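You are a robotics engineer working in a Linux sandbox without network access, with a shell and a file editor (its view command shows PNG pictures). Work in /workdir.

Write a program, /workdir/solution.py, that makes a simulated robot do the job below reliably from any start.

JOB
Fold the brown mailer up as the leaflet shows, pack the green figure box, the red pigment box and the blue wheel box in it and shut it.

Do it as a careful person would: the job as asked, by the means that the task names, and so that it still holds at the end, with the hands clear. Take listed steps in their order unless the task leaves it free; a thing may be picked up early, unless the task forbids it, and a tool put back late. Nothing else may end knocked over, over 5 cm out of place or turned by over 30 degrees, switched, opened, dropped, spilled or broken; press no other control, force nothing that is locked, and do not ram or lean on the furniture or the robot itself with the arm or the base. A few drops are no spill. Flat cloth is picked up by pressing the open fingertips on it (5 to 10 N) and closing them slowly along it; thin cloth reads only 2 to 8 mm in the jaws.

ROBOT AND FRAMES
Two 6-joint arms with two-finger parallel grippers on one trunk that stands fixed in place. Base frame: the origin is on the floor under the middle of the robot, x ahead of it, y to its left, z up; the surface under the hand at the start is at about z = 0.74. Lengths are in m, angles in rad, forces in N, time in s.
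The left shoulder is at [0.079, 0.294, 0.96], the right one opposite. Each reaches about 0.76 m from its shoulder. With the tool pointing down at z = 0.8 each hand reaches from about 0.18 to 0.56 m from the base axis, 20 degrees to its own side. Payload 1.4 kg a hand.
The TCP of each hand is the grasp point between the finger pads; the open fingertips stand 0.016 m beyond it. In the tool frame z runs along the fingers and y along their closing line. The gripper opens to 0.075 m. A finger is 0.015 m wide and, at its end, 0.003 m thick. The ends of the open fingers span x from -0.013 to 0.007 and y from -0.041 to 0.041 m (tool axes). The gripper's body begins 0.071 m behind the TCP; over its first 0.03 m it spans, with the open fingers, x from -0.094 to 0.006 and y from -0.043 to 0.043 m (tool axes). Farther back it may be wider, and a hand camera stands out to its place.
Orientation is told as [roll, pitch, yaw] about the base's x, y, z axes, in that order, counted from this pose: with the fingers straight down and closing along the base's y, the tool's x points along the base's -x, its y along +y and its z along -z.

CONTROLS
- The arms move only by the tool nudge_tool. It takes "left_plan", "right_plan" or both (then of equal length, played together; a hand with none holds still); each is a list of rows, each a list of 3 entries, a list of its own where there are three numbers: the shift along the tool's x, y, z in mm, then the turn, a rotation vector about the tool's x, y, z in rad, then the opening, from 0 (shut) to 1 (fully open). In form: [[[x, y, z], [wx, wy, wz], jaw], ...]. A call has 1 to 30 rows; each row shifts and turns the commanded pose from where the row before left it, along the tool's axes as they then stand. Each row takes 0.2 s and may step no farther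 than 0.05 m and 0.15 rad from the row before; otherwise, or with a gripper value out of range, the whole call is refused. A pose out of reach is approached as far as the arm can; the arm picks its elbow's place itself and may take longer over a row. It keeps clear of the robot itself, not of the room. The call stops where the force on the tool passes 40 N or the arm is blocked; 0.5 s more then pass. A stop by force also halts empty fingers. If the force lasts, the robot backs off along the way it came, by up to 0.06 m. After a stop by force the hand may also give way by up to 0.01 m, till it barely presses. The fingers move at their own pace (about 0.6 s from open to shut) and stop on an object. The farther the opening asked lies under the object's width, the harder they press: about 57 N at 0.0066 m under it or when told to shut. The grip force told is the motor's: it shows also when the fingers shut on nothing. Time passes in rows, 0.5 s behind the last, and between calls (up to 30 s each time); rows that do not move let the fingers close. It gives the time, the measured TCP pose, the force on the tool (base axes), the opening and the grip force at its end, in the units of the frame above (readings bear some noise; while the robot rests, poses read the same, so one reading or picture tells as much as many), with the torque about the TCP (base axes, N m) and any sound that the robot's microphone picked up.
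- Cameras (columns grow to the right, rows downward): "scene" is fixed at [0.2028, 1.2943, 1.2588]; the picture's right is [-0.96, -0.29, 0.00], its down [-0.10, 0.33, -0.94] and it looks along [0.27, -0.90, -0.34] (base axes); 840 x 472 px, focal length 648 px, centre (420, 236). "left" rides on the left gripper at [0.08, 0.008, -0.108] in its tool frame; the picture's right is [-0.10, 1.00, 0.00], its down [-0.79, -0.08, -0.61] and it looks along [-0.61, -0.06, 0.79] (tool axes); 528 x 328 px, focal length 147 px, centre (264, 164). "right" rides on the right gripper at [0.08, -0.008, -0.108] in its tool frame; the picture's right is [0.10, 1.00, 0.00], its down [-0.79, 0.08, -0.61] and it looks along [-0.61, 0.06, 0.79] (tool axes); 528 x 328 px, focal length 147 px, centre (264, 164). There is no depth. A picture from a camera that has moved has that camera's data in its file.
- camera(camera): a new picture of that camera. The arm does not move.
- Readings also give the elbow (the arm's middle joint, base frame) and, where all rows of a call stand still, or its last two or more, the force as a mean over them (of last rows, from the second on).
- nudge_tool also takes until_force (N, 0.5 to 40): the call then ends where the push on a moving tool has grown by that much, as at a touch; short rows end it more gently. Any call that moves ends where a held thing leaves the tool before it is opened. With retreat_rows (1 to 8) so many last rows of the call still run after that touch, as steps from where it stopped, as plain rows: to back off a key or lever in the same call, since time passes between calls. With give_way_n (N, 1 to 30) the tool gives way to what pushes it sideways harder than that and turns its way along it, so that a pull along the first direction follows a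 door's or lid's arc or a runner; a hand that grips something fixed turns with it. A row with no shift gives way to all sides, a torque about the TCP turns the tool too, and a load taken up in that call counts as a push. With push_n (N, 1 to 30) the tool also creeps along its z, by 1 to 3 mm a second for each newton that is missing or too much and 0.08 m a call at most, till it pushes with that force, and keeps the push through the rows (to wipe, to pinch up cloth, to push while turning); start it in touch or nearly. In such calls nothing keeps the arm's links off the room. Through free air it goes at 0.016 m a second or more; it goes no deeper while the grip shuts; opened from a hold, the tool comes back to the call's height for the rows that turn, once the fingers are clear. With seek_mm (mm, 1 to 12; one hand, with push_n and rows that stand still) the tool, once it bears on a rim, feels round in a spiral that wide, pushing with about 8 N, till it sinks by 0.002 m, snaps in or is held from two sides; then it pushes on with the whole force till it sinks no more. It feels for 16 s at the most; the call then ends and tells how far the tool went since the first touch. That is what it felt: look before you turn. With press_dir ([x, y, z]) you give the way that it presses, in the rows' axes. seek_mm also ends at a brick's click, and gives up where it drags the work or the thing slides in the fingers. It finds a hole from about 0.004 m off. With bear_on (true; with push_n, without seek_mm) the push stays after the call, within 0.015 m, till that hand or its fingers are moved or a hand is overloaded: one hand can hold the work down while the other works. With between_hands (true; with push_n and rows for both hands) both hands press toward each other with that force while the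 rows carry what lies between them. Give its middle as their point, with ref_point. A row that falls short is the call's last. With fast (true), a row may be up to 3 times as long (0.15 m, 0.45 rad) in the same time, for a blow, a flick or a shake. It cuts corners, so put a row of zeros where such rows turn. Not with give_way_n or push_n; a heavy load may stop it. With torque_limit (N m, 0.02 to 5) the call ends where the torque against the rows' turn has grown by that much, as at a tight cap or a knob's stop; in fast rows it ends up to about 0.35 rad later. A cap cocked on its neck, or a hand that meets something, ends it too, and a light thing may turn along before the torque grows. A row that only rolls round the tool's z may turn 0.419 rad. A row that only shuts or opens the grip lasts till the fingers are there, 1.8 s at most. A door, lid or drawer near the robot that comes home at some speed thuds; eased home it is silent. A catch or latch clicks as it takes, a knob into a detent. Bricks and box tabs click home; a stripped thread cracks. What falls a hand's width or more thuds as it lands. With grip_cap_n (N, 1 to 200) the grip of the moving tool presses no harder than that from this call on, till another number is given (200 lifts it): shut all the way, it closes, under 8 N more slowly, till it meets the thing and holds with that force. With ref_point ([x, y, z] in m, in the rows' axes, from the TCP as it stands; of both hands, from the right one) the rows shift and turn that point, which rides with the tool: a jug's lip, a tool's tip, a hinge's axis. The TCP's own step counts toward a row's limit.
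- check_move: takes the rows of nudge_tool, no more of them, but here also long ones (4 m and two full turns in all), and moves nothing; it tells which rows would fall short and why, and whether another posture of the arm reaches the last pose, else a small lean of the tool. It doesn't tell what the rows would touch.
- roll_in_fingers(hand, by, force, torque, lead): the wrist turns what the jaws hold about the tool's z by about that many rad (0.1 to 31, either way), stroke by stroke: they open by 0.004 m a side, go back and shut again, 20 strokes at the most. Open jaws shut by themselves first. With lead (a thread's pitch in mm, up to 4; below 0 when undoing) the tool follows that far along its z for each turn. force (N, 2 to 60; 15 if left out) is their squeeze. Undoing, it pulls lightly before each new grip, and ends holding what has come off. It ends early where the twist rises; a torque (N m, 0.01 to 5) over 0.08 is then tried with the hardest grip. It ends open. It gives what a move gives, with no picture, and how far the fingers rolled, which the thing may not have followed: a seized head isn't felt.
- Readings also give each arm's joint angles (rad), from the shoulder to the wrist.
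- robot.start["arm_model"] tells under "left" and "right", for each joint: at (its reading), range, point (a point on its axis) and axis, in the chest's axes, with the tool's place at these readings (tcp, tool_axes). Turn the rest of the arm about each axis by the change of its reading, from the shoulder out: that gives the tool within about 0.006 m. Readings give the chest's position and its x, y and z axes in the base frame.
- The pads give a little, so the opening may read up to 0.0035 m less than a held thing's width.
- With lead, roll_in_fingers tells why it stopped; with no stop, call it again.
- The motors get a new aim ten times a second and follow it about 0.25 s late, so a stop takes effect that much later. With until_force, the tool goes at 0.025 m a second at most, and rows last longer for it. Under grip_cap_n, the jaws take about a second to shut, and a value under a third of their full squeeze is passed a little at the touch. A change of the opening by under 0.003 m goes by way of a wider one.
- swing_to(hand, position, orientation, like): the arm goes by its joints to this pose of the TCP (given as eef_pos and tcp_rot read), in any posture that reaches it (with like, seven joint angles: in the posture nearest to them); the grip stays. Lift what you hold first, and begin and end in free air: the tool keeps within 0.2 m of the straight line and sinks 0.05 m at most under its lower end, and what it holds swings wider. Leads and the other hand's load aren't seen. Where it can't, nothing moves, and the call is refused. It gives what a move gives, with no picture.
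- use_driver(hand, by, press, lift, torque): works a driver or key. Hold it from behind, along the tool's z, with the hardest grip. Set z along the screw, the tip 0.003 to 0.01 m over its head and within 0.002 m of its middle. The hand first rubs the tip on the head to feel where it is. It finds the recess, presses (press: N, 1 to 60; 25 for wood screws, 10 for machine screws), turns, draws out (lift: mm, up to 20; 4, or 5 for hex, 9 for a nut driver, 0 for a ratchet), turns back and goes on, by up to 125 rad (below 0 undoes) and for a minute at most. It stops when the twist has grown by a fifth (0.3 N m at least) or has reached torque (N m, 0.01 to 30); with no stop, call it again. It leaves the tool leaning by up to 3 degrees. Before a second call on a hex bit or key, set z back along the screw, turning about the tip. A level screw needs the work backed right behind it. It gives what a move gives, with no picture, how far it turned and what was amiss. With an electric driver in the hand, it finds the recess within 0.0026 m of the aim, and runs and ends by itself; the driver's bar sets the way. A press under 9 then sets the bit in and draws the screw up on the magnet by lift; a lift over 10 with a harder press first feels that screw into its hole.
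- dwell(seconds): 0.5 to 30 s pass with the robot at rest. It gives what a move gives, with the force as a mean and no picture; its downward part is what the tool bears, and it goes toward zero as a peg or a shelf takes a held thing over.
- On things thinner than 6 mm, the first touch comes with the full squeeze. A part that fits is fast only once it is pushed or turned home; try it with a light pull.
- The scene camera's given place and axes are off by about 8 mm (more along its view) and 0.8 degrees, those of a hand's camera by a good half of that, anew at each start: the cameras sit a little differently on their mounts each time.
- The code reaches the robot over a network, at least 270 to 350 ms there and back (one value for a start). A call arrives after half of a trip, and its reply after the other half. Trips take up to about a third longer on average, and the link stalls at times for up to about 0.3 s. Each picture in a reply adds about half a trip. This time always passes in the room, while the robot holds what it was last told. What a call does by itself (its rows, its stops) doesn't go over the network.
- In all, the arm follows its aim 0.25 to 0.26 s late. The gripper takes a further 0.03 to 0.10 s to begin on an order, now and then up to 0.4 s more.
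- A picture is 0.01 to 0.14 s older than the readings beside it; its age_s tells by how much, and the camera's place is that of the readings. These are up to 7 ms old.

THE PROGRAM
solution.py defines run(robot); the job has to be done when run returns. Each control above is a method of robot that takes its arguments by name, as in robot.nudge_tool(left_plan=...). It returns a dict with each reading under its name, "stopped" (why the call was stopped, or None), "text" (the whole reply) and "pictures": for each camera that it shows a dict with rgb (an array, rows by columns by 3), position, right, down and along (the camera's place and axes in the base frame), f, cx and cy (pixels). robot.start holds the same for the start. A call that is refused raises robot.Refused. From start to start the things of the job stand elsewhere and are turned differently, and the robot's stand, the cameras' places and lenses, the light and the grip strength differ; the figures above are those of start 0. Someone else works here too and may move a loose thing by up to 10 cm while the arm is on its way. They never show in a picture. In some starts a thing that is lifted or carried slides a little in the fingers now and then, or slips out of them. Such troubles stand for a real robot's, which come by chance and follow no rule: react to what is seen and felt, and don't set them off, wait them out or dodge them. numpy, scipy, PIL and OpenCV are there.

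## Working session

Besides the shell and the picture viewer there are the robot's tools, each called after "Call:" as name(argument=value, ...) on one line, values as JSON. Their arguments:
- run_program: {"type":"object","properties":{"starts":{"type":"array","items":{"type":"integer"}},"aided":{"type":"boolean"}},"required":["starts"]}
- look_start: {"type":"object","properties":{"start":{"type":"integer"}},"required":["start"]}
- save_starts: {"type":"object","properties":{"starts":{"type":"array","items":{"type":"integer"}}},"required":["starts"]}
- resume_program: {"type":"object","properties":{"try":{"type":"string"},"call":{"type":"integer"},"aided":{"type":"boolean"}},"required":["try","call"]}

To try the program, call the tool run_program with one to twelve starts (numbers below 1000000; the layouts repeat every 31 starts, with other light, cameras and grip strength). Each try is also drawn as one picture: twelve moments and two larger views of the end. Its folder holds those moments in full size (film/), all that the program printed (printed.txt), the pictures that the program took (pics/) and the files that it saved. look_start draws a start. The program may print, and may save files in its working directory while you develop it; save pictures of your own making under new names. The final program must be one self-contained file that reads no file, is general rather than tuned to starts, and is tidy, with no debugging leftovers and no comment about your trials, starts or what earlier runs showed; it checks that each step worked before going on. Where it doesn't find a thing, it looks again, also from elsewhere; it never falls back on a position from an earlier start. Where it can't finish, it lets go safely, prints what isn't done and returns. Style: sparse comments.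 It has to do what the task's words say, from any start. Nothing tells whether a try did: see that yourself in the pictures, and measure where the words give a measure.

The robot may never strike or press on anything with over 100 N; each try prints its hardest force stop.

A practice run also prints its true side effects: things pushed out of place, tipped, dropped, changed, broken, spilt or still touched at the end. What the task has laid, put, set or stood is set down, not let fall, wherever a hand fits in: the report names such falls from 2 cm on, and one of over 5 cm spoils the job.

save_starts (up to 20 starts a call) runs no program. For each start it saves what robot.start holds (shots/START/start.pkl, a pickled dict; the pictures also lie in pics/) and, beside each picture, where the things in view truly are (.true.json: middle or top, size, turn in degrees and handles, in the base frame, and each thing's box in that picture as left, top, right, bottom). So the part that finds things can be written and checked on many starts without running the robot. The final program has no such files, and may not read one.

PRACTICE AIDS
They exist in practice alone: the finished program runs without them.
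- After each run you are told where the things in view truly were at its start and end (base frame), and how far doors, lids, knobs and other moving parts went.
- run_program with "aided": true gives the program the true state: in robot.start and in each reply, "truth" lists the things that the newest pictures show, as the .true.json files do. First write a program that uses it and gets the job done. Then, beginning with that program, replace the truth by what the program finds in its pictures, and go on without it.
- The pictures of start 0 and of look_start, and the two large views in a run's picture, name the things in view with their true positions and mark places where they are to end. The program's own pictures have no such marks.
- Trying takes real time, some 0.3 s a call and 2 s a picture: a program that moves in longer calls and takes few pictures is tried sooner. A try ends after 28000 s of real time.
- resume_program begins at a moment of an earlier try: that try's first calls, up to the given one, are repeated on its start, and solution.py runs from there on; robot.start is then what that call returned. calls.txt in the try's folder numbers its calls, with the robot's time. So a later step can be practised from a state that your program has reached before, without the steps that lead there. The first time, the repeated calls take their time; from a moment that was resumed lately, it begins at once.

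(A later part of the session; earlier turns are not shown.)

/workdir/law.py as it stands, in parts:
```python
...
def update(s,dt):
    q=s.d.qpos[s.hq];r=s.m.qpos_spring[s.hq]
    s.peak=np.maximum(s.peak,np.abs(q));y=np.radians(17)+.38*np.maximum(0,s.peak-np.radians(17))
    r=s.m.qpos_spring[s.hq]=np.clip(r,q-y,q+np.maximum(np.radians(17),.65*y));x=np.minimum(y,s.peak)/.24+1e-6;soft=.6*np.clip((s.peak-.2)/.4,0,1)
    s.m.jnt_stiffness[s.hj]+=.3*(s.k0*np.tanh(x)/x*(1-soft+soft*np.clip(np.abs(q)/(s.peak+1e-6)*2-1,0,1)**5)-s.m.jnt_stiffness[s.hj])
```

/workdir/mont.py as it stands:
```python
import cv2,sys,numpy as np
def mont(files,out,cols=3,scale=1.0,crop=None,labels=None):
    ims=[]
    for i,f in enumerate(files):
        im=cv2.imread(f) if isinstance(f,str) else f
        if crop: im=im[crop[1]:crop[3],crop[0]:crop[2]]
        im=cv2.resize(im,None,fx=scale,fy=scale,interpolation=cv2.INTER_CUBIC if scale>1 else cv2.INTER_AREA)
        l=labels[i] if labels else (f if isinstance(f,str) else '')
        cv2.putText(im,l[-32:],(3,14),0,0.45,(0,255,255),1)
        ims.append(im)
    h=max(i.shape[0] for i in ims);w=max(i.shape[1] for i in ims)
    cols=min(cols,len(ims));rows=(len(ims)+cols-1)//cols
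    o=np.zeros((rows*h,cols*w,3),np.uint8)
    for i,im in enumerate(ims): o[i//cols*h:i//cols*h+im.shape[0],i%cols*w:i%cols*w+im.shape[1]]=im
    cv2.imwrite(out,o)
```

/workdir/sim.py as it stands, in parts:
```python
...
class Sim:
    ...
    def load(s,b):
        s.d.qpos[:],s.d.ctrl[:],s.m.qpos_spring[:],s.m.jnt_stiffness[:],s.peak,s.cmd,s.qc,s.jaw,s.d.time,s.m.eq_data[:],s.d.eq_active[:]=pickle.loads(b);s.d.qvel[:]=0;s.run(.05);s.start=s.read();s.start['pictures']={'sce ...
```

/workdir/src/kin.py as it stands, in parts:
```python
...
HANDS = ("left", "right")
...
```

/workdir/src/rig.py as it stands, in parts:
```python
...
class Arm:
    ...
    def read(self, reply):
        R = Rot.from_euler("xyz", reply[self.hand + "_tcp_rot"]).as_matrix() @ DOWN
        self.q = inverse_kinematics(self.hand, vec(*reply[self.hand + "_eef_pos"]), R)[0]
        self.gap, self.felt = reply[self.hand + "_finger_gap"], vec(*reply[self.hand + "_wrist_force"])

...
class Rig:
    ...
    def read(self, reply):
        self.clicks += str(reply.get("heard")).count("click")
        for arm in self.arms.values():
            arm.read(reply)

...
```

```bash
cd /workdir && cat src/rig.py src/steps.py src/kin.py
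```

```text
STIFFNESS = vec(80, 80, 80, 13, 13, 13)
PLAY = vec(0.003, 0.012, 0.007, 0.006, 0.006, 0.0045)
FLEX = vec(0, 0.0007, 0.0018, 0.006, 0, 0)
OTHER = {"left": "right", "right": "left"}
REST = {hand: Pose(vec(0.36, 0.04 + 0.26 * SIDE[hand], 0.98), rot("z", -35 * SIDE[hand]) @ DOWN) for hand in HANDS}


class Trouble(Exception):
    """A step did not go as planned."""


def weight_torques(hand, q):
    p, R, joints, axes = forward_kinematics(hand, q)
    masses = [(1.3, (joints[1] + joints[2]) / 2, 2), (1.0, (joints[2] + joints[3]) / 2, 3),
              (0.45, joints[4] + SIDE[hand] * axes[4] * 0.05, 4), (0.4, joints[4], 5),
              (0.6, joints[4] + R[:, 2] * 0.075, 6), (0.08, p + R @ vec(0.06, 0, -0.11), 6)]
    return sum(-9.8 * mass * np.cross(axes, at - joints)[:, 2] * (np.arange(6) < count) for mass, at, count in masses)


class Arm:
    """One arm's aim, its last command and the offsets of its joints."""

    def __init__(self, hand):
        self.hand, self.offsets, self.play, self.torques = hand, np.zeros(6), np.zeros(6), np.zeros(6)
        self.q = self.gap = self.felt = self.aim = self.command = self.anchored = None

    def read(self, reply):
        R = Rot.from_euler("xyz", reply[self.hand + "_tcp_rot"]).as_matrix() @ DOWN
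        self.q = inverse_kinematics(self.hand, vec(*reply[self.hand + "_eef_pos"]), R)[0]
        self.gap, self.felt = reply[self.hand + "_finger_gap"], vec(*reply[self.hand + "_wrist_force"])

    def skew(self, q):
        """True joint angles less the readings."""
        return self.offsets + FLEX * (weight_torques(self.hand, q) - self.torques)

    @property
    def pose(self):
        return Pose.of(self.hand, self.q + self.skew(self.q), min(self.gap / 0.075, 1.0))

    def recalibrate(self, offsets):
        self.aim = Pose.of(self.hand, self.aim.joints(self.hand) + offsets - self.offsets, self.aim.jaw)
        self.offsets = offsets

    def relax(self):
        self.torques, self.play = np.zeros(6), np.zeros(6)
        self.aim = self.pose.but(jaw=self.aim.jaw) if self.aim else self.pose
        self.command, self.anchored = forward_kinematics(self.hand, self.q)[:2], False

    def row_to(self, pose):
        """The row that takes the soft joints to this pose and lets them exert its load."""
        q = pose.joints(self.hand)
        _, _, joints, axes = forward_kinematics(self.hand, q)
        self.torques = np.cross(axes, pose.tip - joints) @ pose.force + axes @ pose.moment
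        self.play = np.clip(self.play + 2 * (q - self.aim.joints(self.hand)), -PLAY, PLAY)
        (p, R), self.aim = self.command, pose
        self.command = forward_kinematics(self.hand, q - self.skew(q) + self.play + self.torques / STIFFNESS)[:2]
        return [((self.command[0] - p) @ R * 1000).tolist(), turn_between(R, self.command[1]).tolist(), float(np.clip(pose.jaw, 0, 1))]


def rows_between(a, b, step):
    load = np.linalg.norm(b.force - a.force) / 60 + np.linalg.norm(b.moment - a.moment) / 13
    return int(max(np.linalg.norm(b.tip - a.tip) * 1000 / step, (np.linalg.norm(turn_between(a.R, b.R)) + 2 * load) / 0.115)) + 1


class Rig:
    """Both arms, moved in true coordinates."""

    def __init__(self, robot):
        self.robot, self.arms, self.clicks = robot, {hand: Arm(hand) for hand in HANDS}, 0
        self.read(robot.start)
        for arm in self.arms.values():
            arm.relax()

    def read(self, reply):
        self.clicks += str(reply.get("heard")).count("click")
        for arm in self.arms.values():
            arm.read(reply)

    def anchor(self, hand):
        """Gives the present command as an absolute one, since rows are only relative. Needs free air."""
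        p, R = self.arms[hand].command
        self.read(self.robot.swing_to(hand=hand, position=p.tolist(), orientation=Rot.from_matrix(R @ DOWN).as_euler("xyz").tolist()))
        self.arms[hand].anchored = True

    def move(self, goals, step=30, patience=3):
        """Takes each named hand through its poses, in step with the other, by at most step mm a row."""
        goals = {hand: poses if isinstance(poses, list) else [poses] for hand, poses in goals.items()}
        paths = {hand: [self.arms[hand].aim] for hand in goals}
        for i in range(max(map(len, goals.values()))):
            legs = {hand: (paths[hand][-1], poses[min(i, len(poses) - 1)]) for hand, poses in goals.items()}
            count = max(rows_between(a, b, step) for a, b in legs.values())
            for hand, (a, b) in legs.items():
                paths[hand] += [a.toward(b, (k + 1) / count) for k in range(count)]
        for hand, path in paths.items():
            if min(pose.margin(hand) for pose in path[1:]) < min(0.03, path[0].margin(hand) - 0.01):
                raise Trouble(f"a pose is out of the {hand} arm's reach")
        for i in range(1, max(map(len, paths.values())), 30):
            plans = {hand + "_plan": [self.arms[hand].row_to(pose) for pose in path[i:i + 30]] for hand, path in paths.items()}
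            reply = self.robot.nudge_tool(**plans)
            self.read(reply)
            if reply["stopped"] or "out of reach" in reply["text"]:
                aims = {hand: arm.aim for hand, arm in self.arms.items()}
                for arm in self.arms.values():
                    arm.relax()
                # Card that gives way between the jaws stops a call too; the callers check their holds themselves.
                loose = re.search(r"row (\d+).*left the tool", str(reply["stopped"]))
                if reply["stopped"] and not loose or not patience:
                    raise Trouble(reply["stopped"] or "an arm fell short")
                done = i + (int(loose[1]) if loose else 30)
                return self.move({**aims, **{hand: path[done:] or path[-1:] for hand, path in paths.items()}}, step, patience - 1)

    def travel(self, hand, goal, mailer):
        """Goes to the goal by the roomiest of a few ways round the mailer and the other arm."""
        start, other = self.arms[hand].aim.raised(0), arm_points(OTHER[hand], self.arms[OTHER[hand]].aim)

        def room(pose):
            found = clearances(hand, pose, mailer, other)
            return {**found, "table": found["table"] - 18, "trunk": 4 * (found["trunk"] - 24)}

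        def spare(pose):
            """Room beyond what is asked, which is less near an end of the way that is tight itself."""
            if pose.margin(hand) < 0.04:
                return -1000
            return min(gap - min(20, *(gaps[name] - 2 + 200 * (name in PANELS) * np.linalg.norm(pose.tip - tip) for tip, gaps in ends))
                       for name, gap in room(pose).items())

        def by_joints(stops):
            path = []
            for a, b in zip(stops, stops[1:]):
                qa, qb = a.joints(hand), b.joints(hand)
                shares = np.linspace(0, 1, int(max(rows_between(a, b, 24), np.abs(qb - qa).max() / 0.1) * 1.1) + 2)[1:]
                path += [Pose.of(hand, qa + (qb - qa) * k, a.jaw + (b.jaw - a.jaw) * k) for k in shares]
            return path

        ends, best = [(pose.tip, room(pose)) for pose in (start, goal)], (-np.inf, [goal])
        for stops in ([], [start.backed(40), goal.backed(40)], [start.raised(50), goal.raised(50)],
                      [start.backed(60), goal.raised(60)], [start.raised(60), goal.backed(60)],
                      [start.raised(110), goal.raised(110)], [start.backed(90), goal.backed(90)],
                      [start.backed(70), REST[hand], goal.backed(70)], [start.raised(90), REST[hand], goal.raised(90)]):
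            if best[0] < 0 and all(pose.margin(hand) > 0.04 for pose in stops + [goal]):
                path = by_joints([start] + stops + [goal])
                best = max(best, (min(map(spare, path)), path), key=lambda way: way[0])
        self.move({hand: best[1]}, step=42)
        if not self.arms[hand].anchored:
            self.anchor(hand)


STEPS = (("find the mailer", survey), ("move the boxes aside", clear_boxes), ("slide the mailer into reach", place_blank),
         ("fold the back wall up", fold_back_wall), ("fold the front wall up", fold_front_wall),
         ("fold and lock the right side", build_right_side), ("fold and lock the left side", build_left_side),
         ("pack the boxes", pack_boxes), ("fold the lid's wings and tuck flap", fold_lid_flaps), ("shut the lid", shut_lid))
CREASE_SPANS = {"back wall": (0, 95), "front wall": (0, 88), "lid": (-55, 92), "tuck flap": (-15, 100), "outer wall": (0, 90),
                "inner wall": (0, 100), "wall top": (0, 90), "front ear": (-30, 110), "back ear": (-30, 110), "lid wing": (0, 100)}
ATTEMPTS = 4


def put_box_back(cell):
    arm, down = cell.arms["right"], cell.picked_at
    if down is not None and abs(arm.aim.jaw - down.jaw) < 1e-6 and arm.pose.jaw > down.jaw + 0.04:
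        cell.travel("right", down.raised(50), cell.mailer)
        cell.move({"right": [down] * 2 + [down.but(jaw=1.0)] * 2}, step=12)


def let_go(cell):
    """Frees both hands, a holding one last, and brings them to rest."""
    with suppress(Trouble, cell.robot.Refused):
        put_box_back(cell)
    for hand in sorted(HANDS, key=lambda hand: hand in cell.holds):
        arm = cell.arms[hand]
        for action in (lambda: release(cell, hand, 60, min(1.0, arm.pose.jaw + 0.4) if arm.gap > 0.001 else 0.0), lambda: rest(cell, [hand])):
            with suppress(Trouble, cell.robot.Refused):
                action()
    cell.holds.clear()


def take_stock(cell):
    """Measures the mailer's place and every crease that can still move."""
    rest(cell)
    cell.mailer = Mailer.at(*cell.mailer.place, cell.mailer.angles)
    spans = {name: span for name in PANELS for kind, span in CREASE_SPANS.items() if name.endswith(kind) and name not in cell.locked}
    cell.observe(["scene", "left", "right"], {name: span for name, span in spans.items() if name in CREASE_SPANS}, mm=15, degrees=8)
    for hand in HANDS:
        look_at_lid(cell, hand, {name: span for name, span in spans.items() if name.startswith(hand)})
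        rest(cell, [hand])


def attempt(cell, step):
    for count in range(ATTEMPTS):
        try:
            if count and step not in (survey, clear_boxes, place_blank):
                take_stock(cell)
            step(cell)
            return True
        except (Trouble, cell.robot.Refused) as trouble:
            report(trouble)
            let_go(cell)
    return False


def report(trouble):
    print("Trouble:", trouble)


def run(robot):
    cell = Cell(robot)
    for number, (_, step) in enumerate(STEPS):
        if not attempt(cell, step):
            print("Not done: " + "; ".join(task for task, _ in STEPS[number:]))
            return
    print("The mailer is folded, packed and shut.")
import re
from contextlib import suppress
from functools import partial
from typing import NamedTuple

import cv2
import numpy as np
from scipy.linalg import block_diag
from scipy.spatial.distance import cdist
from scipy.spatial.transform import Rotation as Rot

HANDS = ("left", "right")
SIDE = {"left": 1.0, "right": -1.0}
DOWN = np.diag([-1.0, 1.0, -1.0])
TCP_OFFSET = np.array([0.044, 0.0, 0.1663])
JOINT_RANGE = np.array([[-2.583, 3.019], [-1.536, 2.059], [0.035, 3.054],
                        [-1.536, 1.536], [0.035, 3.107], [-2.059, 2.059]])


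def vec(*a):
    return np.array(a, float)


def unit(v):
    return np.asarray(v, float) / np.linalg.norm(v)


def cos_sin(degrees):
    return np.cos(np.radians(degrees)), np.sin(np.radians(degrees))


def turn(vector):
    return cv2.Rodrigues(vector)[0]


def turn_between(a, b):
    return Rot.from_matrix(a.T @ b).as_rotvec()


def rot(axis, degrees):
    c, s = cos_sin(degrees)
    if axis == "x":
        return np.array([[1, 0, 0], [0, c, -s], [0, s, c]])
    if axis == "y":
        return np.array([[c, 0, s], [0, 1, 0], [-s, 0, c]])
    return np.array([[c, -s, 0], [s, c, 0], [0, 0, 1]])


def inverse_kinematics(hand, p, R):
    """Joint angles for a TCP pose, and the smallest distance to a joint limit (below 0: out of reach)."""
    s = SIDE[hand]
    w = p - R @ TCP_OFFSET - vec(0.06, 0.3 * s, 0.96)
    yaw = np.arctan2(w[1], w[0])
    M = rot("z", -np.degrees(yaw)) @ R
    a = np.arctan2(M[0, 2], M[2, 2]) % (2 * np.pi)
    b = -np.arcsin(np.clip(M[1, 2], -1, 1))
    c = np.arctan2(M[1, 0], M[1, 1])
    r, z = np.hypot(w[0], w[1]) - 0.02 - 0.074 * np.sin(a), w[2] - 0.074 * np.cos(a)
    upper, fore = 0.264, 0.2523
    cos_bend = (r * r + z * z - upper ** 2 - fore ** 2) / (2 * upper * fore)
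    bend = np.arccos(np.clip(cos_bend, -1, 1))
    q2 = np.arctan2(r, z) - np.arctan2(fore * np.sin(bend), upper + fore * np.cos(bend))
    q3 = bend + 0.2403
    q = vec(-s * yaw, q2, q3, a - q2 - q3, np.pi / 2 - s * b, -s * c)
    margin = min((q - JOINT_RANGE[:, 0]).min(), (JOINT_RANGE[:, 1] - q).min(), (1 - cos_bend) * 2)
    return q, margin


def forward_kinematics(hand, q):
    """TCP position and rotation, with a point on each joint's axis and the axes."""
    s = SIDE[hand]
    d = np.degrees(q)
    Z = rot("z", -s * d[0])
    points = [vec(0.06, 0.3 * s, 0.96)]
    points.append(points[0] + Z[:, 0] * 0.02)
    for length, pitch in ((0.264, d[1]), (0.2523, d[1] + d[2] - np.degrees(0.2403)), (0.074, d[1:4].sum())):
        A = Z @ rot("y", pitch)
        points.append(points[-1] + A[:, 2] * length)
    R = A @ rot("x", s * (90 - d[4])) @ rot("z", -s * d[5])
    axes = [vec(0, 0, -s), Z[:, 1], Z[:, 1], Z[:, 1], -s * A[:, 0], -s * R[:, 2]]
    return points[-1] + R @ TCP_OFFSET, R, np.array(points + points[-1:]), np.array(axes)
```

```bash
cd /workdir && cat tabs.py x sm lg; cat src/dev.py
```

```text
import sys,pickle,glob,numpy as np
exec(open('/workdir/lib.py').read())
for r in sys.argv[1:]:
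  for d in sorted(glob.glob(f'runs/{r}*')):
    print('#',d);calls=pickle.load(open(d+'/calls.pkl','rb'));done=set();cnt=0;T={}
    for n,rep,aims in calls:
        T.update({t['name'].replace('brown mailer ',''):t for t in rep.get('truth') or []})
        for h in HANDS:
            try: a,b,c=[T[f'{h} {k}']['now'] for k in('outer wall','wall top','inner wall')]
            except KeyError: continue
            if a+b+c>250 and h not in done and cnt<12:
                cnt+=1
                A=np.radians([a,a+b,a+b+c]);w=103.2+np.cos(A)@[73,6.8,73.6];z=np.sin(A)@[73,6.8,73.6]
                print(n,h[0],'%.1f %.1f %.1f w%.1f z%.1f gap%.1f grip%.0f Fz%.0f'%(a,b,c,w,z,rep[h+'_finger_gap']*1e3,rep[h+'_finger_force'],rep[h+'_wrist_force'][2]),'fw%.1f bw%.1f'%(T['front wall']['now'],T['back wall']['now']),*['%.1f'%T[k]['now'] for k in (h+' front ear',h+' back ear') if k in T],rep.get('heard') or '')
                if 'click' in str(rep.get('heard')): done.add(h);cnt=0
#!/usr/bin/env python
"""./x 'body of main(c)' [-r RUN:mark] [-s fn,fn] [-d dry args...]"""
import sys,os,glob,pickle,base64
a=sys.argv[1:];dry=a[a.index('-d')+1:] if '-d' in a else None;a=a[:a.index('-d')] if dry is not None else a;R=None
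if '-r' in a:
    run,m=a[a.index('-r')+1].split(':');d=glob.glob(f'runs/{run}*')[0];n,st=pickle.load(open(d+'/marks.pkl','rb'))[m];R=(n,base64.b64encode(st));print('resume',d[5:],n)
S=[s[:12] for s in a[a.index('-s')+1].split(',')] if '-s' in a else []
src=''.join(open(f'src/{f}.py').read() for f in open('parts').read().split()+['dev'])
open('solution.py','w').write(src+f'RESUME={R}\nSPLIT={S}\ndef main(c):\n    '+a[0].replace('\n','\n    ')+'\n')
if dry is not None: os.execvp('python',['python','dry.py']+dry)
#!/bin/sh
# ./sm [run]: step summary
n=${1:-$(ls runs | tail -1 | cut -c1-3)}; for d in runs/${n}*; do echo "# $d"; grep -E '^##|TROUBLE|TXT|Error|False' $d/log.txt | sed 's/^## //' | cut -c1-170; done
#!/bin/sh
# ./lg [tail lines] [run]: logs of the newest run call
n=${2:-$(ls runs | tail -1 | cut -c1-3)}; for d in runs/${n}*; do echo "# $d"; tail -n ${1:-60} $d/log.txt; done


import pickle, sys, time, traceback, base64
def fm(a,n=0): return ','.join(f'{x:.{n}f}' for x in a)
def short(n): return ''.join(w[0] for w in n.split())
class Spy:
    def __init__(s,robot):
        s.robot=robot;s.start=robot.start;s.Refused=robot.Refused;s.n=RESUME[0] if RESUME else 0;s.T={};s.at=dict.fromkeys(PANELS,-9);s.out=open('log.txt','w');s.marks={};s.views=[];s.calls=[];s.note(s.start);s.dry='hq' in robot.__dict__;s.cell=None;s.last={};s.quiet=0
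    def note(s,r):
        s.seen=[]
        for t in r.get('truth') or []: n=t['name'].replace('brown mailer ','');s.T[n]=t;s.at[n]=s.n;s.seen.append(n)
        s.t=r.get('t',getattr(s,'t',0))
    def say(s,*a): print(*a,file=s.out,flush=True)
    def truth(s):
        if s.dry: b=s.robot.d.body('brown mailer');R=b.xmat.reshape(3,3).copy();return Mailer(b.xpos-R[:,2]*.0014,R,{n:t['now'] for n,t in s.T.items() if 'now' in t})
        m=s.T.get('brown mailer');return m and Mailer.at(*m['centre'][:2],m['yaw'],{n:t['now'] for n,t in s.T.items() if 'now' in t})
    def changes(s):
        m=s.T.get('brown mailer');o=[]
        if not m: return ''
        now={short(n):vec(t['now']) for n,t in s.T.items() if 'now' in t};now['M']=vec(*vec(*m['centre'][:2])*1000,m['yaw'],m['tilt'])
        now.update({n[:3].upper():vec(*vec(*t['centre'])*1000,t['yaw'],t.get('tilt',0)) for n,t in s.T.items() if n in BOXES})
            if np.abs(v-s.last.get(k,0)).max()>1.9: s.last[k]=v;o.append(k+':'+fm(v))
        return ' '.join(o)
    def __getattr__(s,k):
        def call(**kw):
            r=getattr(s.robot,k)(**kw);s.n+=1;s.note(r)
            if k!='camera':
                s.calls.append((s.n,{k:v for k,v in r.items() if k!='pictures'},{h:tuple(a.aim) for h,a in s.cell.arms.items()}))
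                for l in r['text'].split('\n'):
                    if not l.startswith(('t:','left_','right_','chest','left joints','right joints','stops so far')) and 'as was asked' not in l: s.say(' TXT',l[:200])
            return r
        return call
def say(*a): spy.say(*a)
def mark(name):
    c=spy.cell;M=c.mailer
    st=dict(cell={k:v for k,v in c.__dict__.items() if k not in('robot','arms','mailer','picked_at')},M=M and (M.origin,M.axes,M.angles),arms={h:{**a.__dict__,'aim':tuple(a.aim)} for h,a in c.arms.items()},T=spy.T)
    spy.marks[name]=(spy.n,pickle.dumps(st));say('==',name,spy.n,f't{spy.t}')
    if spy.dry: pickle.dump((spy.robot.state(),spy.marks[name]),open(name+'.mark','wb'))
def digest(tag):
    T=spy.truth() or spy.cell.mailer
    if T: now={short(n):a for n,a in T.angles.items()};say('##',tag,fm(T.place*[1e3,1e3,1]),*[f'{k}:{a:.0f}' for k,a in now.items() if abs(a-spy.seen_angles.get(k,0))>3]);spy.seen_angles=now
def chain(c,first=0,last=99,tries=4):
    globals()['ATTEMPTS']=tries
    for i,(_,s) in list(enumerate(STEPS))[first:last]:
        ok=attempt(c,s);digest(i)
        if not ok: return say('## FAILED')
        mark(str(i+1))
def report(e):
    say('TROUBLE',spy.n,str(e)[:90],*[f.name for f in traceback.extract_tb(e.__traceback__) if f.name not in('move','wrapped')][2:]);digest('t')
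def marked(name):
    f=globals()[name]
    def wrapped(c,*a,**k):
        tag=name+''.join(x[0] for x in a if isinstance(x,str))
        while tag in spy.marks: tag+='+'
        mark(tag);return f(c,*a,**k)
    globals()[name]=wrapped
for _n in 'hold_back fold_ear raise_side hook_front roll_side take_stock hold_tuck bend_tuck'.split(): marked(_n)
Spy.seen_angles={}
def where():
    f=sys._getframe(2)
    while f.f_code.co_name in('travel','rest','move'): f=f.f_back
    return f.f_code.co_name[:12]
_move=Rig.move
def move(c,goals,*a,**k):
    tr=sys._getframe(1).f_code.co_name=='travel'
    if SPLIT and not tr and where() in SPLIT and any(isinstance(g,list) for g in goals.values()):
        G={h:g if isinstance(g,list) else [g] for h,g in goals.items()}
        for i in range(max(map(len,G.values()))): move(c,{h:g[min(i,len(g)-1)] for h,g in G.items()},*a,**k)
        return
    try: _move(c,goals,*a,**k)
    finally:
        ch=spy.changes();M=c.mailer
        if M and (ch or not tr and not spy.quiet):
            say(where(),*[f"{h[0].upper()}{fm((a.pose.tip-M.origin)@M.axes*1000)} e{fm((a.pose.tip-a.aim.tip)@M.axes*1000)} F{fm(a.felt@M.axes)}"+(f" g{a.gap*1000:.2g}" if a.gap>.0003 else '') for h,a in c.arms.items() if h in goals],ch)
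Rig.move=move
_picture=Cell.picture
def picture(c,name):
    if spy.dry: spy.camera(camera=name);return None
    v=_picture(c,name);M=c.mailer
    spy.views.append(dict(locked=set(c.locked),n=spy.n,fn=where(),T=dict(spy.T),seen=spy.seen,errors=c.errors,cov=c.covariance.copy(),M=M and (M.origin,M.axes,M.angles),v={**{k:x for k,x in v.__dict__.items() if k not in('log','hidden')}},arms={h:tuple(a.pose) for h,a in c.arms.items()}));return v
Cell.picture=picture
def dry_patches():
    G=globals()
    def fit(c,*a,**k): c.mailer=spy.truth();c.support=1;return 1
    Cell.fit=fit;Cell.scan=lambda *a,**k:None;G['find_blank']=lambda v:spy.truth();G['find_box']=lambda v,n,floor=0:vec(*spy.T[n]['centre'][:2],spy.T[n]['yaw'])
def check(c):
    T=spy.truth()
    if T and not spy.dry: say(' est-true',fm((c.mailer.place-T.place)*[1e3,1e3,1],1),*[f'{short(n)}{c.mailer.angles.get(n,0)-a:+.0f}' for n,a in T.angles.items() if abs(c.mailer.angles.get(n,0)-a)>5 and spy.at[n]>spy.n-3],f's{c.support:.2f}')
_observe=Cell.observe;CHEAT=0
def observe(c,cams,*a,**k):
    _observe(c,cams,*a,**k);check(c)
    if not spy.dry: spy.views[-1]['obs']=(len(cams),a,{n:[m.__dict__ for m in x] if n=='options' else x for n,x in k.items()},where())
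    if CHEAT and spy.truth(): c.mailer=c.mailer.folded({n:x for n,x in spy.truth().angles.items() if abs(x-c.mailer.angles.get(n,0))>8 and spy.at[n]>spy.n-len(cams)})
    return c.mailer
Cell.observe=observe
job=globals().get('run')
def run(robot):
    global spy
    spy=Spy(robot);c=spy.cell=Cell(spy)
    if spy.dry: dry_patches()
    st=getattr(robot,'botstate',None) if spy.dry else RESUME and base64.b64decode(RESUME[1])
    if st:
        st=pickle.loads(st);c.mailer=st['M'] and Mailer(*st['M']);spy.T={**st['T'],**spy.T};c.__dict__.update(st['cell'])
        for h,a in st['arms'].items(): c.arms[h].__dict__.update({**a,'aim':Pose(*a['aim'])})
    elif spy.dry: c.mailer=spy.truth()
    say('start',spy.changes())
    try: main(c)
    except (Trouble,robot.Refused) as e: say('TROUBLE',str(e)[:150],[f.name+':'+str(f.lineno) for f in traceback.extract_tb(e.__traceback__)][1:-2])
    except Exception: say(repr(sys.exc_info()[1]),[f.name+':'+str(f.lineno) for f in traceback.extract_tb(sys.exc_info()[2])][1:])
    mark('end');pickle.dump(spy.marks,open('marks.pkl','wb'))
    if not spy.dry: pickle.dump(spy.views,open('views.pkl','wb'));pickle.dump(spy.calls,open('calls.pkl','wb'))
```

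```bash
cd /workdir && python tabs.py 095; cat src/body.py
```

```text
# runs/095_start106
262 r 90.1 65.2 114.6 w96.8 z2.2 gap9.3 grip8 Fz-0 fw87.6 bw91.1 89.7 89.7 
263 r 90.1 65.2 114.6 w96.8 z2.2 gap9.3 grip7 Fz1 fw87.6 bw91.2 89.7 89.7 
264 r 90.2 65.3 114.6 w96.9 z2.2 gap9.3 grip8 Fz9 fw87.6 bw91.2 89.8 89.7 
265 r 90.1 66.3 113.6 w96.8 z2.1 gap9.3 grip6 Fz16 fw87.6 bw91.2 89.7 89.7 
266 r 90.1 67.0 113.0 w96.9 z2.0 gap9.3 grip6 Fz18 fw87.6 bw91.2 89.7 89.7 
267 r 90.1 67.6 112.4 w96.9 z2.0 gap9.3 grip7 Fz22 fw87.6 bw91.2 89.7 89.7 
268 r 90.0 68.4 111.6 w96.9 z1.9 gap9.3 grip7 Fz24 fw87.6 bw91.2 89.6 89.6 
269 r 89.5 72.6 100.7 w88.1 z2.1 gap15.3 grip0 Fz22 fw88.0 bw91.1 89.5 89.5 
270 r 90.2 65.0 114.9 w96.9 z2.3 gap9.2 grip6 Fz-0 fw88.0 bw91.2 89.8 89.7 
271 r 90.2 65.0 114.9 w96.9 z2.3 gap9.2 grip7 Fz-0 fw88.0 bw91.2 89.8 89.8 
272 r 90.2 65.0 114.8 w96.8 z2.3 gap9.2 grip6 Fz7 fw88.0 bw91.2 89.8 89.8 
273 r 90.1 66.1 113.8 w96.9 z2.1 gap9.3 grip7 Fz10 fw88.0 bw91.2 89.7 89.7 
# runs/095_start107
263 r 90.1 66.7 113.2 w96.8 z2.1 gap9.7 grip5 Fz-2 fw88.8 bw91.2 89.7 89.7 
264 r 90.1 66.7 113.2 w96.8 z2.1 gap9.7 grip4 Fz1 fw88.8 bw91.2 89.7 89.7 
265 r 90.1 66.8 113.1 w96.8 z2.1 gap9.7 grip4 Fz10 fw88.8 bw91.2 89.7 89.7 
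266 r 90.1 67.3 112.6 w96.8 z2.0 gap9.7 grip4 Fz15 fw88.8 bw91.2 89.7 89.7 
267 r 90.0 68.1 111.9 w96.9 z1.9 gap9.7 grip4 Fz19 fw88.8 bw91.2 89.6 89.6 
268 r 90.0 68.7 111.2 w96.7 z1.9 gap9.7 grip5 Fz23 fw88.8 bw91.1 89.6 89.6 
269 r 90.0 69.4 110.6 w96.8 z1.8 gap9.7 grip5 Fz26 fw88.8 bw91.1 89.6 89.6 
270 r 89.6 71.8 102.4 w89.3 z2.0 gap14.7 grip0 Fz26 fw88.8 bw91.1 89.5 89.6 
271 r 90.2 63.6 116.1 w96.7 z2.4 gap9.7 grip5 Fz1 fw88.8 bw91.2 89.8 89.8 
272 r 90.2 63.6 116.1 w96.7 z2.4 gap9.5 grip4 Fz1 fw88.8 bw91.2 89.8 89.8 
273 r 90.2 63.8 116.0 w96.8 z2.4 gap9.5 grip5 Fz7 fw88.8 bw91.2 89.8 89.8 
274 r 90.1 66.3 113.5 w96.7 z2.1 gap9.5 grip5 Fz11 fw88.8 bw91.2 89.7 89.7 
# runs/095_start108
298 r 90.1 65.9 114.0 w96.9 z2.2 gap9.6 grip4 Fz0 fw89.9 bw91.0 89.7 89.7 
299 r 90.1 65.9 114.0 w96.9 z2.2 gap9.6 grip4 Fz2 fw89.9 bw91.2 89.7 89.7 
300 r 90.1 65.8 114.0 w96.7 z2.2 gap9.6 grip5 Fz4 fw89.9 bw91.2 89.7 89.7 
301 r 90.1 66.2 113.7 w96.8 z2.1 gap9.6 grip6 Fz10 fw89.9 bw91.2 89.7 89.7 
302 r 90.1 67.4 112.5 w96.8 z2.0 gap9.6 grip5 Fz17 fw89.9 bw91.1 89.7 89.7 
303 r 90.0 68.3 111.6 w96.8 z1.9 gap9.6 grip6 Fz22 fw89.9 bw91.1 89.6 89.6 
304 r 90.0 69.0 111.0 w96.9 z1.8 gap9.6 grip5 Fz25 fw89.9 bw91.1 89.6 89.6 
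305 r 90.0 69.1 110.9 w96.8 z1.8 gap9.6 grip5 Fz4 fw89.9 bw91.1 89.6 89.6 
306 r 90.0 68.5 111.5 w96.9 z1.9 gap9.6 grip5 Fz2 fw89.9 bw91.1 89.6 89.6 
307 r 90.2 64.8 115.0 w96.8 z2.3 gap9.2 grip3 Fz0 fw89.9 bw91.1 89.8 89.8 
308 r 90.2 64.9 114.9 w96.8 z2.3 gap9.6 grip3 Fz4 fw89.9 bw91.1 89.8 89.8 
309 r 90.1 67.2 112.7 w96.8 z2.0 gap9.6 grip3 Fz11 fw89.9 bw91.1 89.7 89.7 
# runs/095_start109
264 r 90.0 68.3 111.6 w96.8 z1.9 gap9.4 grip6 Fz-2 fw87.9 bw91.2 89.6 89.6 
265 r 90.0 68.2 111.8 w96.9 z1.9 gap9.4 grip6 Fz2 fw87.9 bw91.1 89.6 89.6 
266 r 90.0 68.2 111.8 w96.9 z1.9 gap9.4 grip6 Fz10 fw87.9 bw91.2 89.6 89.6 
267 r 90.0 68.4 111.6 w96.9 z1.9 gap9.4 grip6 Fz16 fw87.9 bw91.2 89.6 89.6 
268 r 90.0 69.0 111.0 w96.9 z1.8 gap9.4 grip6 Fz23 fw87.9 bw91.1 89.6 89.6 
269 r 90.0 69.5 110.5 w96.8 z1.8 gap9.4 grip6 Fz25 fw87.9 bw91.1 89.6 89.6 
270 r 90.0 69.8 110.2 w96.8 z1.7 gap9.4 grip7 Fz26 fw87.9 bw91.1 89.6 89.6 
271 r 89.5 72.7 100.6 w88.1 z2.1 gap15.5 grip1 Fz24 fw88.5 bw91.1 89.5 89.5 
272 r 90.1 66.9 112.7 w96.4 z2.1 gap9.7 grip2 Fz-1 fw88.9 bw90.8 89.6 89.6 
273 r 90.1 68.0 112.0 w96.9 z1.9 gap9.2 grip8 Fz-2 fw88.9 bw90.8 89.7 89.6 
274 r 90.1 68.0 112.0 w96.9 z1.9 gap9.2 grip8 Fz2 fw88.6 bw90.8 89.7 89.6 
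275 r 90.0 68.2 111.8 w96.9 z1.9 gap9.2 grip8 Fz8 fw88.6 bw90.6 89.6 89.6 


TIP, PALM_EDGE, CAMERA_MOUNT = vec(0, 0, 0.016), vec(0.006, 0, -0.082), vec(0.06, 0, -0.136)
NONE = np.zeros(3)
TRUNK_FRONT, RIGHT_BOUND = 0.145, -0.41


class Pose(NamedTuple):
    """Fingertip position, tool axes, opening, and the force and moment that the hand is to exert."""
    tip: np.ndarray
    R: np.ndarray
    jaw: float = 0.0
    force: np.ndarray = NONE
    moment: np.ndarray = NONE

    @classmethod
    def of(cls, hand, q, jaw):
        p, R, _, _ = forward_kinematics(hand, q)
        return cls(p + R @ TIP, R, jaw)

    def joints(self, hand):
        return inverse_kinematics(hand, self.tip - self.R @ TIP, self.R)[0]

    def margin(self, hand):
        return inverse_kinematics(hand, self.tip - self.R @ TIP, self.R)[1]

    def but(self, **changes):
        return self._replace(**changes)

    def raised(self, mm):
        return Pose(self.tip + vec(0, 0, mm / 1000), self.R, self.jaw)

    def backed(self, mm):
        return Pose(self.tip - self.R[:, 2] * mm / 1000, self.R, self.jaw)

    def pressing(self, push, at=NONE):
        """Bears down with the point at (tool axes, from the tip)."""
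        return self.but(force=vec(0, 0, -push), moment=np.cross(self.R @ at, (0, 0, -push)))

    def by_finger(self, side):
        """Puts the tip of the finger that lies toward this side where the point between the tips was."""
        return self.but(tip=self.tip - self.R[:, 1] * np.sign(self.R[:, 1] @ side) * 0.0375 * self.jaw)

    def toward(self, other, share):
        blend = Pose(*(a + (b - a) * share for a, b in zip(self, other)))
        return blend.but(R=self.R @ turn(turn_between(self.R, other.R) * share))


def loft(*sections):
    """Points on the skin of a body given in mm by sections (z, x from, x to, y from, y to) in tool axes."""
    rings = []
    for a, b in zip(sections, sections[1:]):
        for z, x0, x1, y0, y1 in np.linspace(a, b, abs(b[0] - a[0]) // 10 + 2):
            xs, ys = (np.linspace(lo, hi, int((hi - lo) / 16) + 2) for lo, hi in ((x0, x1), (y0, y1)))
            rings += [(x, y, z) for x in xs for y in ys if x in (x0, x1) or y in (y0, y1)]
    return np.array(rings) / 1000


FINGER = [loft((0, -5, 6, 0, 2), (-25, -27, 6, 0, 7.5), (-54, -56, 6, 0, 19)),
          loft((-54, -56, 6, 0, 19), (-66, -92, 6, 0, 23), (-75, -92, 6, 0, 23))]
PALM = loft((-75, -94, 6, -43, 43), (-100, -94, 6, -43, 43))
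CAMERA = [loft((-135, -15, 80, -10, 10), (-148, -15, 80, -10, 10)),
          loft((-114, 82, 92, -19, 19), (-133, 68, 106, -19, 19), (-155, 82, 100, -19, 19))]


def arm_parts(hand, pose):
    """The arm as convex parts: points and the radius round them. The camera's two parts come last."""
    _, _, joints, axes = forward_kinematics(hand, pose.joints(hand))
    fingers = [(part + (0, 0.0375 * pose.jaw, 0)) * (1, s, 1) for part in FINGER for s in (1, -1)]
    links = [(joints[4], joints[4] + pose.R[:, 2] * 0.06, 0.031), (joints[3], joints[4], 0.036),
             (joints[4], joints[4] + SIDE[hand] * axes[4] * 0.065, 0.036), (joints[2], joints[3], 0.042)]
    return ([(np.linspace(a, b, 7), radius) for a, b, radius in links]
            + [(pose.tip + part @ pose.R.T, 0.0) for part in fingers + [PALM] + CAMERA])


def arm_points(hand, pose):
    parts = arm_parts(hand, pose)
    return np.vstack([points for points, _ in parts]), np.concatenate([[radius] * len(points) for points, radius in parts])


def clearances(hand, pose, mailer, other=None):
    """Distances in mm from the arm to table, room wall, trunk, every raised panel and the other arm."""
    points, radii = arm_points(hand, pose)
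    found = {"table": (points[:, 2] - radii).min() - TABLE, "room": (points[:, 1] - radii).min() - RIGHT_BOUND + 0.015,
             "trunk": (np.maximum(points[:, 0] - TRUNK_FRONT, points[:, 2] - 0.92) - radii).min() + 0.01}
    for i, (name, p, R) in enumerate(zip(PANELS, *mailer.frames())):
        if abs(R[2, 2]) < 0.997 or p[2] > TABLE + 0.015:
            local = (points - p) @ R
            found[name] = (np.hypot(np.maximum(beyond(i, local[:, :2] * 1000), 0) / 1000, local[:, 2]) - radii).min()
    if other is not None:
        found["other arm"] = (cdist(points[::2], other[0][::2]) - radii[::2, None] - other[1][::2]).min() - 0.02
    return {name: distance * 1000 for name, distance in found.items()}
```

```bash
cd /workdir && cat > tabs2.py <<'E'
import sys,pickle,glob,numpy as np
exec(open('/workdir/lib.py').read())
# rows just before and after each click
for r in sys.argv[1:]:
  for d in sorted(glob.glob(f'runs/{r}*')):
    try: calls=pickle.load(open(d+'/calls.pkl','rb'))
    except Exception: continue
    T={};rows={h:[] for h in HANDS}
    for n,rep,aims in calls:
        T.update({t['name'].replace('brown mailer ',''):t for t in rep.get('truth') or []})
        for h in HANDS:
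            try: a,b,c=[T[f'{h} {k}']['now'] for k in('outer wall','wall top','inner wall')]
            except KeyError: continue
            if a+b+c>250:
                A=np.radians([a,a+b,a+b+c]);w=103.2+np.cos(A)@[73,6.8,73.6];z=np.sin(A)@[73,6.8,73.6]
                rows[h].append(('click' in str(rep.get('heard')),'w%.1f z%.2f g%.0f F%.0f'%(w,z,rep[h+'_finger_force'],rep[h+'_wrist_force'][2]),z))
    for h in HANDS:
        R=rows[h]
        for i,(k,s,z) in enumerate(R):
            if k and i and R[i-1][2]>1.2: print(d[5:],h[0],' | '.join(x[1] for x in R[max(0,i-3):i+1]));break
E
python tabs2.py 07 08 09
```

```text
074_start21 l w92.6 z1.94 g11 F1 | w96.9 z0.40 g3 F0
085_start104 r w92.1 z1.91 g22 F21 | w92.2 z1.92 g0 F20 | w96.9 z1.87 g4 F1 | w96.9 z0.46 g4 F20
092_start101 r w96.8 z2.13 g10 F-2 | w96.7 z2.14 g8 F1 | w96.9 z1.60 g10 F15 | w95.6 z0.56 g0 F17
093_start106 r w96.8 z2.11 g6 F-1 | w96.8 z2.11 g5 F8 | w96.8 z1.69 g6 F15 | w96.9 z0.53 g7 F22
094_start105 r w96.8 z1.69 g11 F12 | w96.8 z1.67 g11 F15 | w96.9 z1.91 g5 F0 | w96.9 z0.45 g6 F21
095_start107 l w95.6 z1.84 g8 F0 | w95.6 z1.84 g8 F6 | w95.7 z1.84 g8 F14 | w96.7 z0.47 g5 F18
095_start109 l w93.1 z1.98 g2 F1 | w95.6 z1.84 g8 F-0 | w96.8 z1.73 g5 F4 | w96.9 z0.55 g5 F12
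```

```bash
cd /workdir && for r in 095_start109 093_start106 092_start101; do echo "# $r"; awk '/== roll_sider/{p=1} p' runs/$r/log.txt | grep -E 'roll_side|seat_tabs|TXT' | cut -c1-150 | head -42; done; head -30 runs/093_start106/log.txt | cut -c1-150
```

```text
# 095_start109
== roll_sider 258 t611.6
roll_side R100,12,29 e1,2,1 F-1,1,-2 g9.4 riw:112 row:90 rwt:68 rbe:90 rfe:90 rlw:10
seat_tabs R100,13,30 e1,3,2 F-0,0,2 g9.4 
seat_tabs R99,15,31 e-0,5,3 F1,0,10 g9.4 
seat_tabs R98,14,32 e-1,4,4 F0,1,16 g9.4 
seat_tabs R99,13,30 e-0,3,2 F-1,1,23 g9.4 
seat_tabs R99,13,29 e-1,3,1 F1,-2,25 g9.4 
seat_tabs R99,12,27 e-0,2,-0 F0,-0,25 g9.4 
seat_tabs R97,13,28 e-2,3,1 F0,-0,24 g16 riw:101 rwt:73
 TXT stopped in row 16 (right hand): the held thing left the tool; the commanded pose is now the measured one
roll_side L-88,52,24 e1,2,-0 F1,-2,12 g2.2 R100,10,29 e1,0,-3 F-0,2,-2 g9.2 riw:112 rwt:68
roll_side R100,10,29 e1,0,-3 F-0,2,-2 g9.2 
seat_tabs R99,11,30 e0,1,-2 F-1,2,2 g9.2 
seat_tabs R98,12,31 e-1,2,-1 F-0,2,8 g9.2 
seat_tabs R98,12,31 e-1,2,-1 F-3,3,14 g9.2 riw:109 rwt:71
seat_tabs R99,11,30 e-0,1,-2 F-1,3,17 g9.2 
seat_tabs R99,11,30 e-1,1,-2 F-1,2,19 g9.4 riw:101 rwt:79
 TXT heard: click, click
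seat_tabs R98,11,30 e-1,1,-2 F-1,2,23 g9.4 
seat_tabs R97,12,30 e-2,2,-2 F-2,1,22 g15 riw:97 rwt:82
roll_side R98,12,29 e-2,2,-3 F-2,2,6 g15 
== roll_sidel 323 t758.5
 TXT stopped in row 23 (left hand): the held thing left the tool; the commanded pose is now the measured one
roll_side L-97,10,29 e3,0,1 F-1,-0,-0 g9.7 R101,2,43 e-4,1,1 F0,-1,10 g8.6 low:90 lbe:90 lwt:69 liw:110
roll_side L-97,10,29 e3,0,1 F-1,-0,-0 g9.7 
seat_tabs L-96,11,30 e4,1,2 F-1,1,4 g9.4 
 TXT heard: click, click
seat_tabs L-94,12,30 e5,2,2 F1,1,12 g9.4 lfe:90 lwt:80 liw:100
seat_tabs L-93,13,30 e6,3,2 F1,0,12 g15 
roll_side L-94,12,30 e6,2,2 F1,-0,12 g16 
# 093_start106
# 092_start101
== roll_sider 256 t589.7
roll_side R99,12,32 e0,2,6 F-1,1,-2 g9.2 row:90 rbe:90 rlw:10 rwt:66 riw:114
 TXT stopped in row 9 (right hand): the held thing left the tool; the commanded pose is now the measured one
seat_tabs L-88,47,26 e-2,4,2 F0,-2,11 g2.1 R95,13,30 e-5,3,1 F-0,-0,15 g9.2 rwt:71 riw:109
seat_tabs R95,13,30 e-5,3,1 F-0,-0,15 g9.2 
 TXT heard: click, click
seat_tabs R93,13,29 e-6,3,-0 F-0,1,17 g15 rwt:81 riw:99
== roll_sidel 307 t710.1
 TXT stopped in row 23 (left hand): the held thing left the tool; the commanded pose is now the measured one
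roll_side L-102,9,28 e-3,-1,2 F-3,-3,3 g9.2 R92,-8,20 e10,-22,-22 F1,1,2 g8.6 low:90 lwt:70 lbe:90 liw:110 lfe:90 bw:90 M:443,-5,-90,0
roll_side L-102,9,28 e-3,-1,2 F-3,-3,3 g9.2 
seat_tabs L-98,11,29 e1,1,-0 F1,2,13 g9.3 lwt:75 liw:105
 TXT heard: click, click
seat_tabs L-97,10,28 e2,0,-1 F1,2,12 g15 lwt:83 liw:97
 TXT stopped in row 7 (right hand): the held thing left the tool; the commanded pose is now the measured one
start fw:89 rfe:88 row:31 bw:92 rbe:88 lbe:121 l:-29 rlw:12 M:467,61,-84,0 GRE:631,-325,748,0,0 RED:419,-333,748,-78,0 BLU:527,-309,748,80,0
 est-true -2.2,1.4,-0.5 s0.93
 TXT stopped in row 22 (right hand): the held thing left the tool; the commanded pose is now the measured one
main L-90,49,24 e-4,3,0 F1,-1,10 g2 R97,14,30 e-3,4,4 F-0,1,-1 g9.3 row:90 rwt:66 riw:114 rbe:90 rlw:9
main R97,14,30 e-3,4,4 F-0,1,-1 g9.3 
main R96,17,31 e-3,7,5 F-1,2,8 g9.3 
main R95,17,31 e-5,7,5 F-1,1,15 g9.3 rwt:70 riw:110
 TXT heard: click, click
main R95,16,29 e-4,6,3 F-1,2,22 g9.5 rwt:81 riw:100
 TXT stopped in row 4 (right hand): the arm was blocked; the commanded pose is now the measured one
main R98,16,28 e0,0,0 F-1,-1,4 g9.5 rwt:84 riw:97 M:469,60,-84,1
TROUBLE stopped in row 4 (right hand): the arm was blocked; the commanded pose is now the measured one ['main:1700']
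== end 263 t609.1
```

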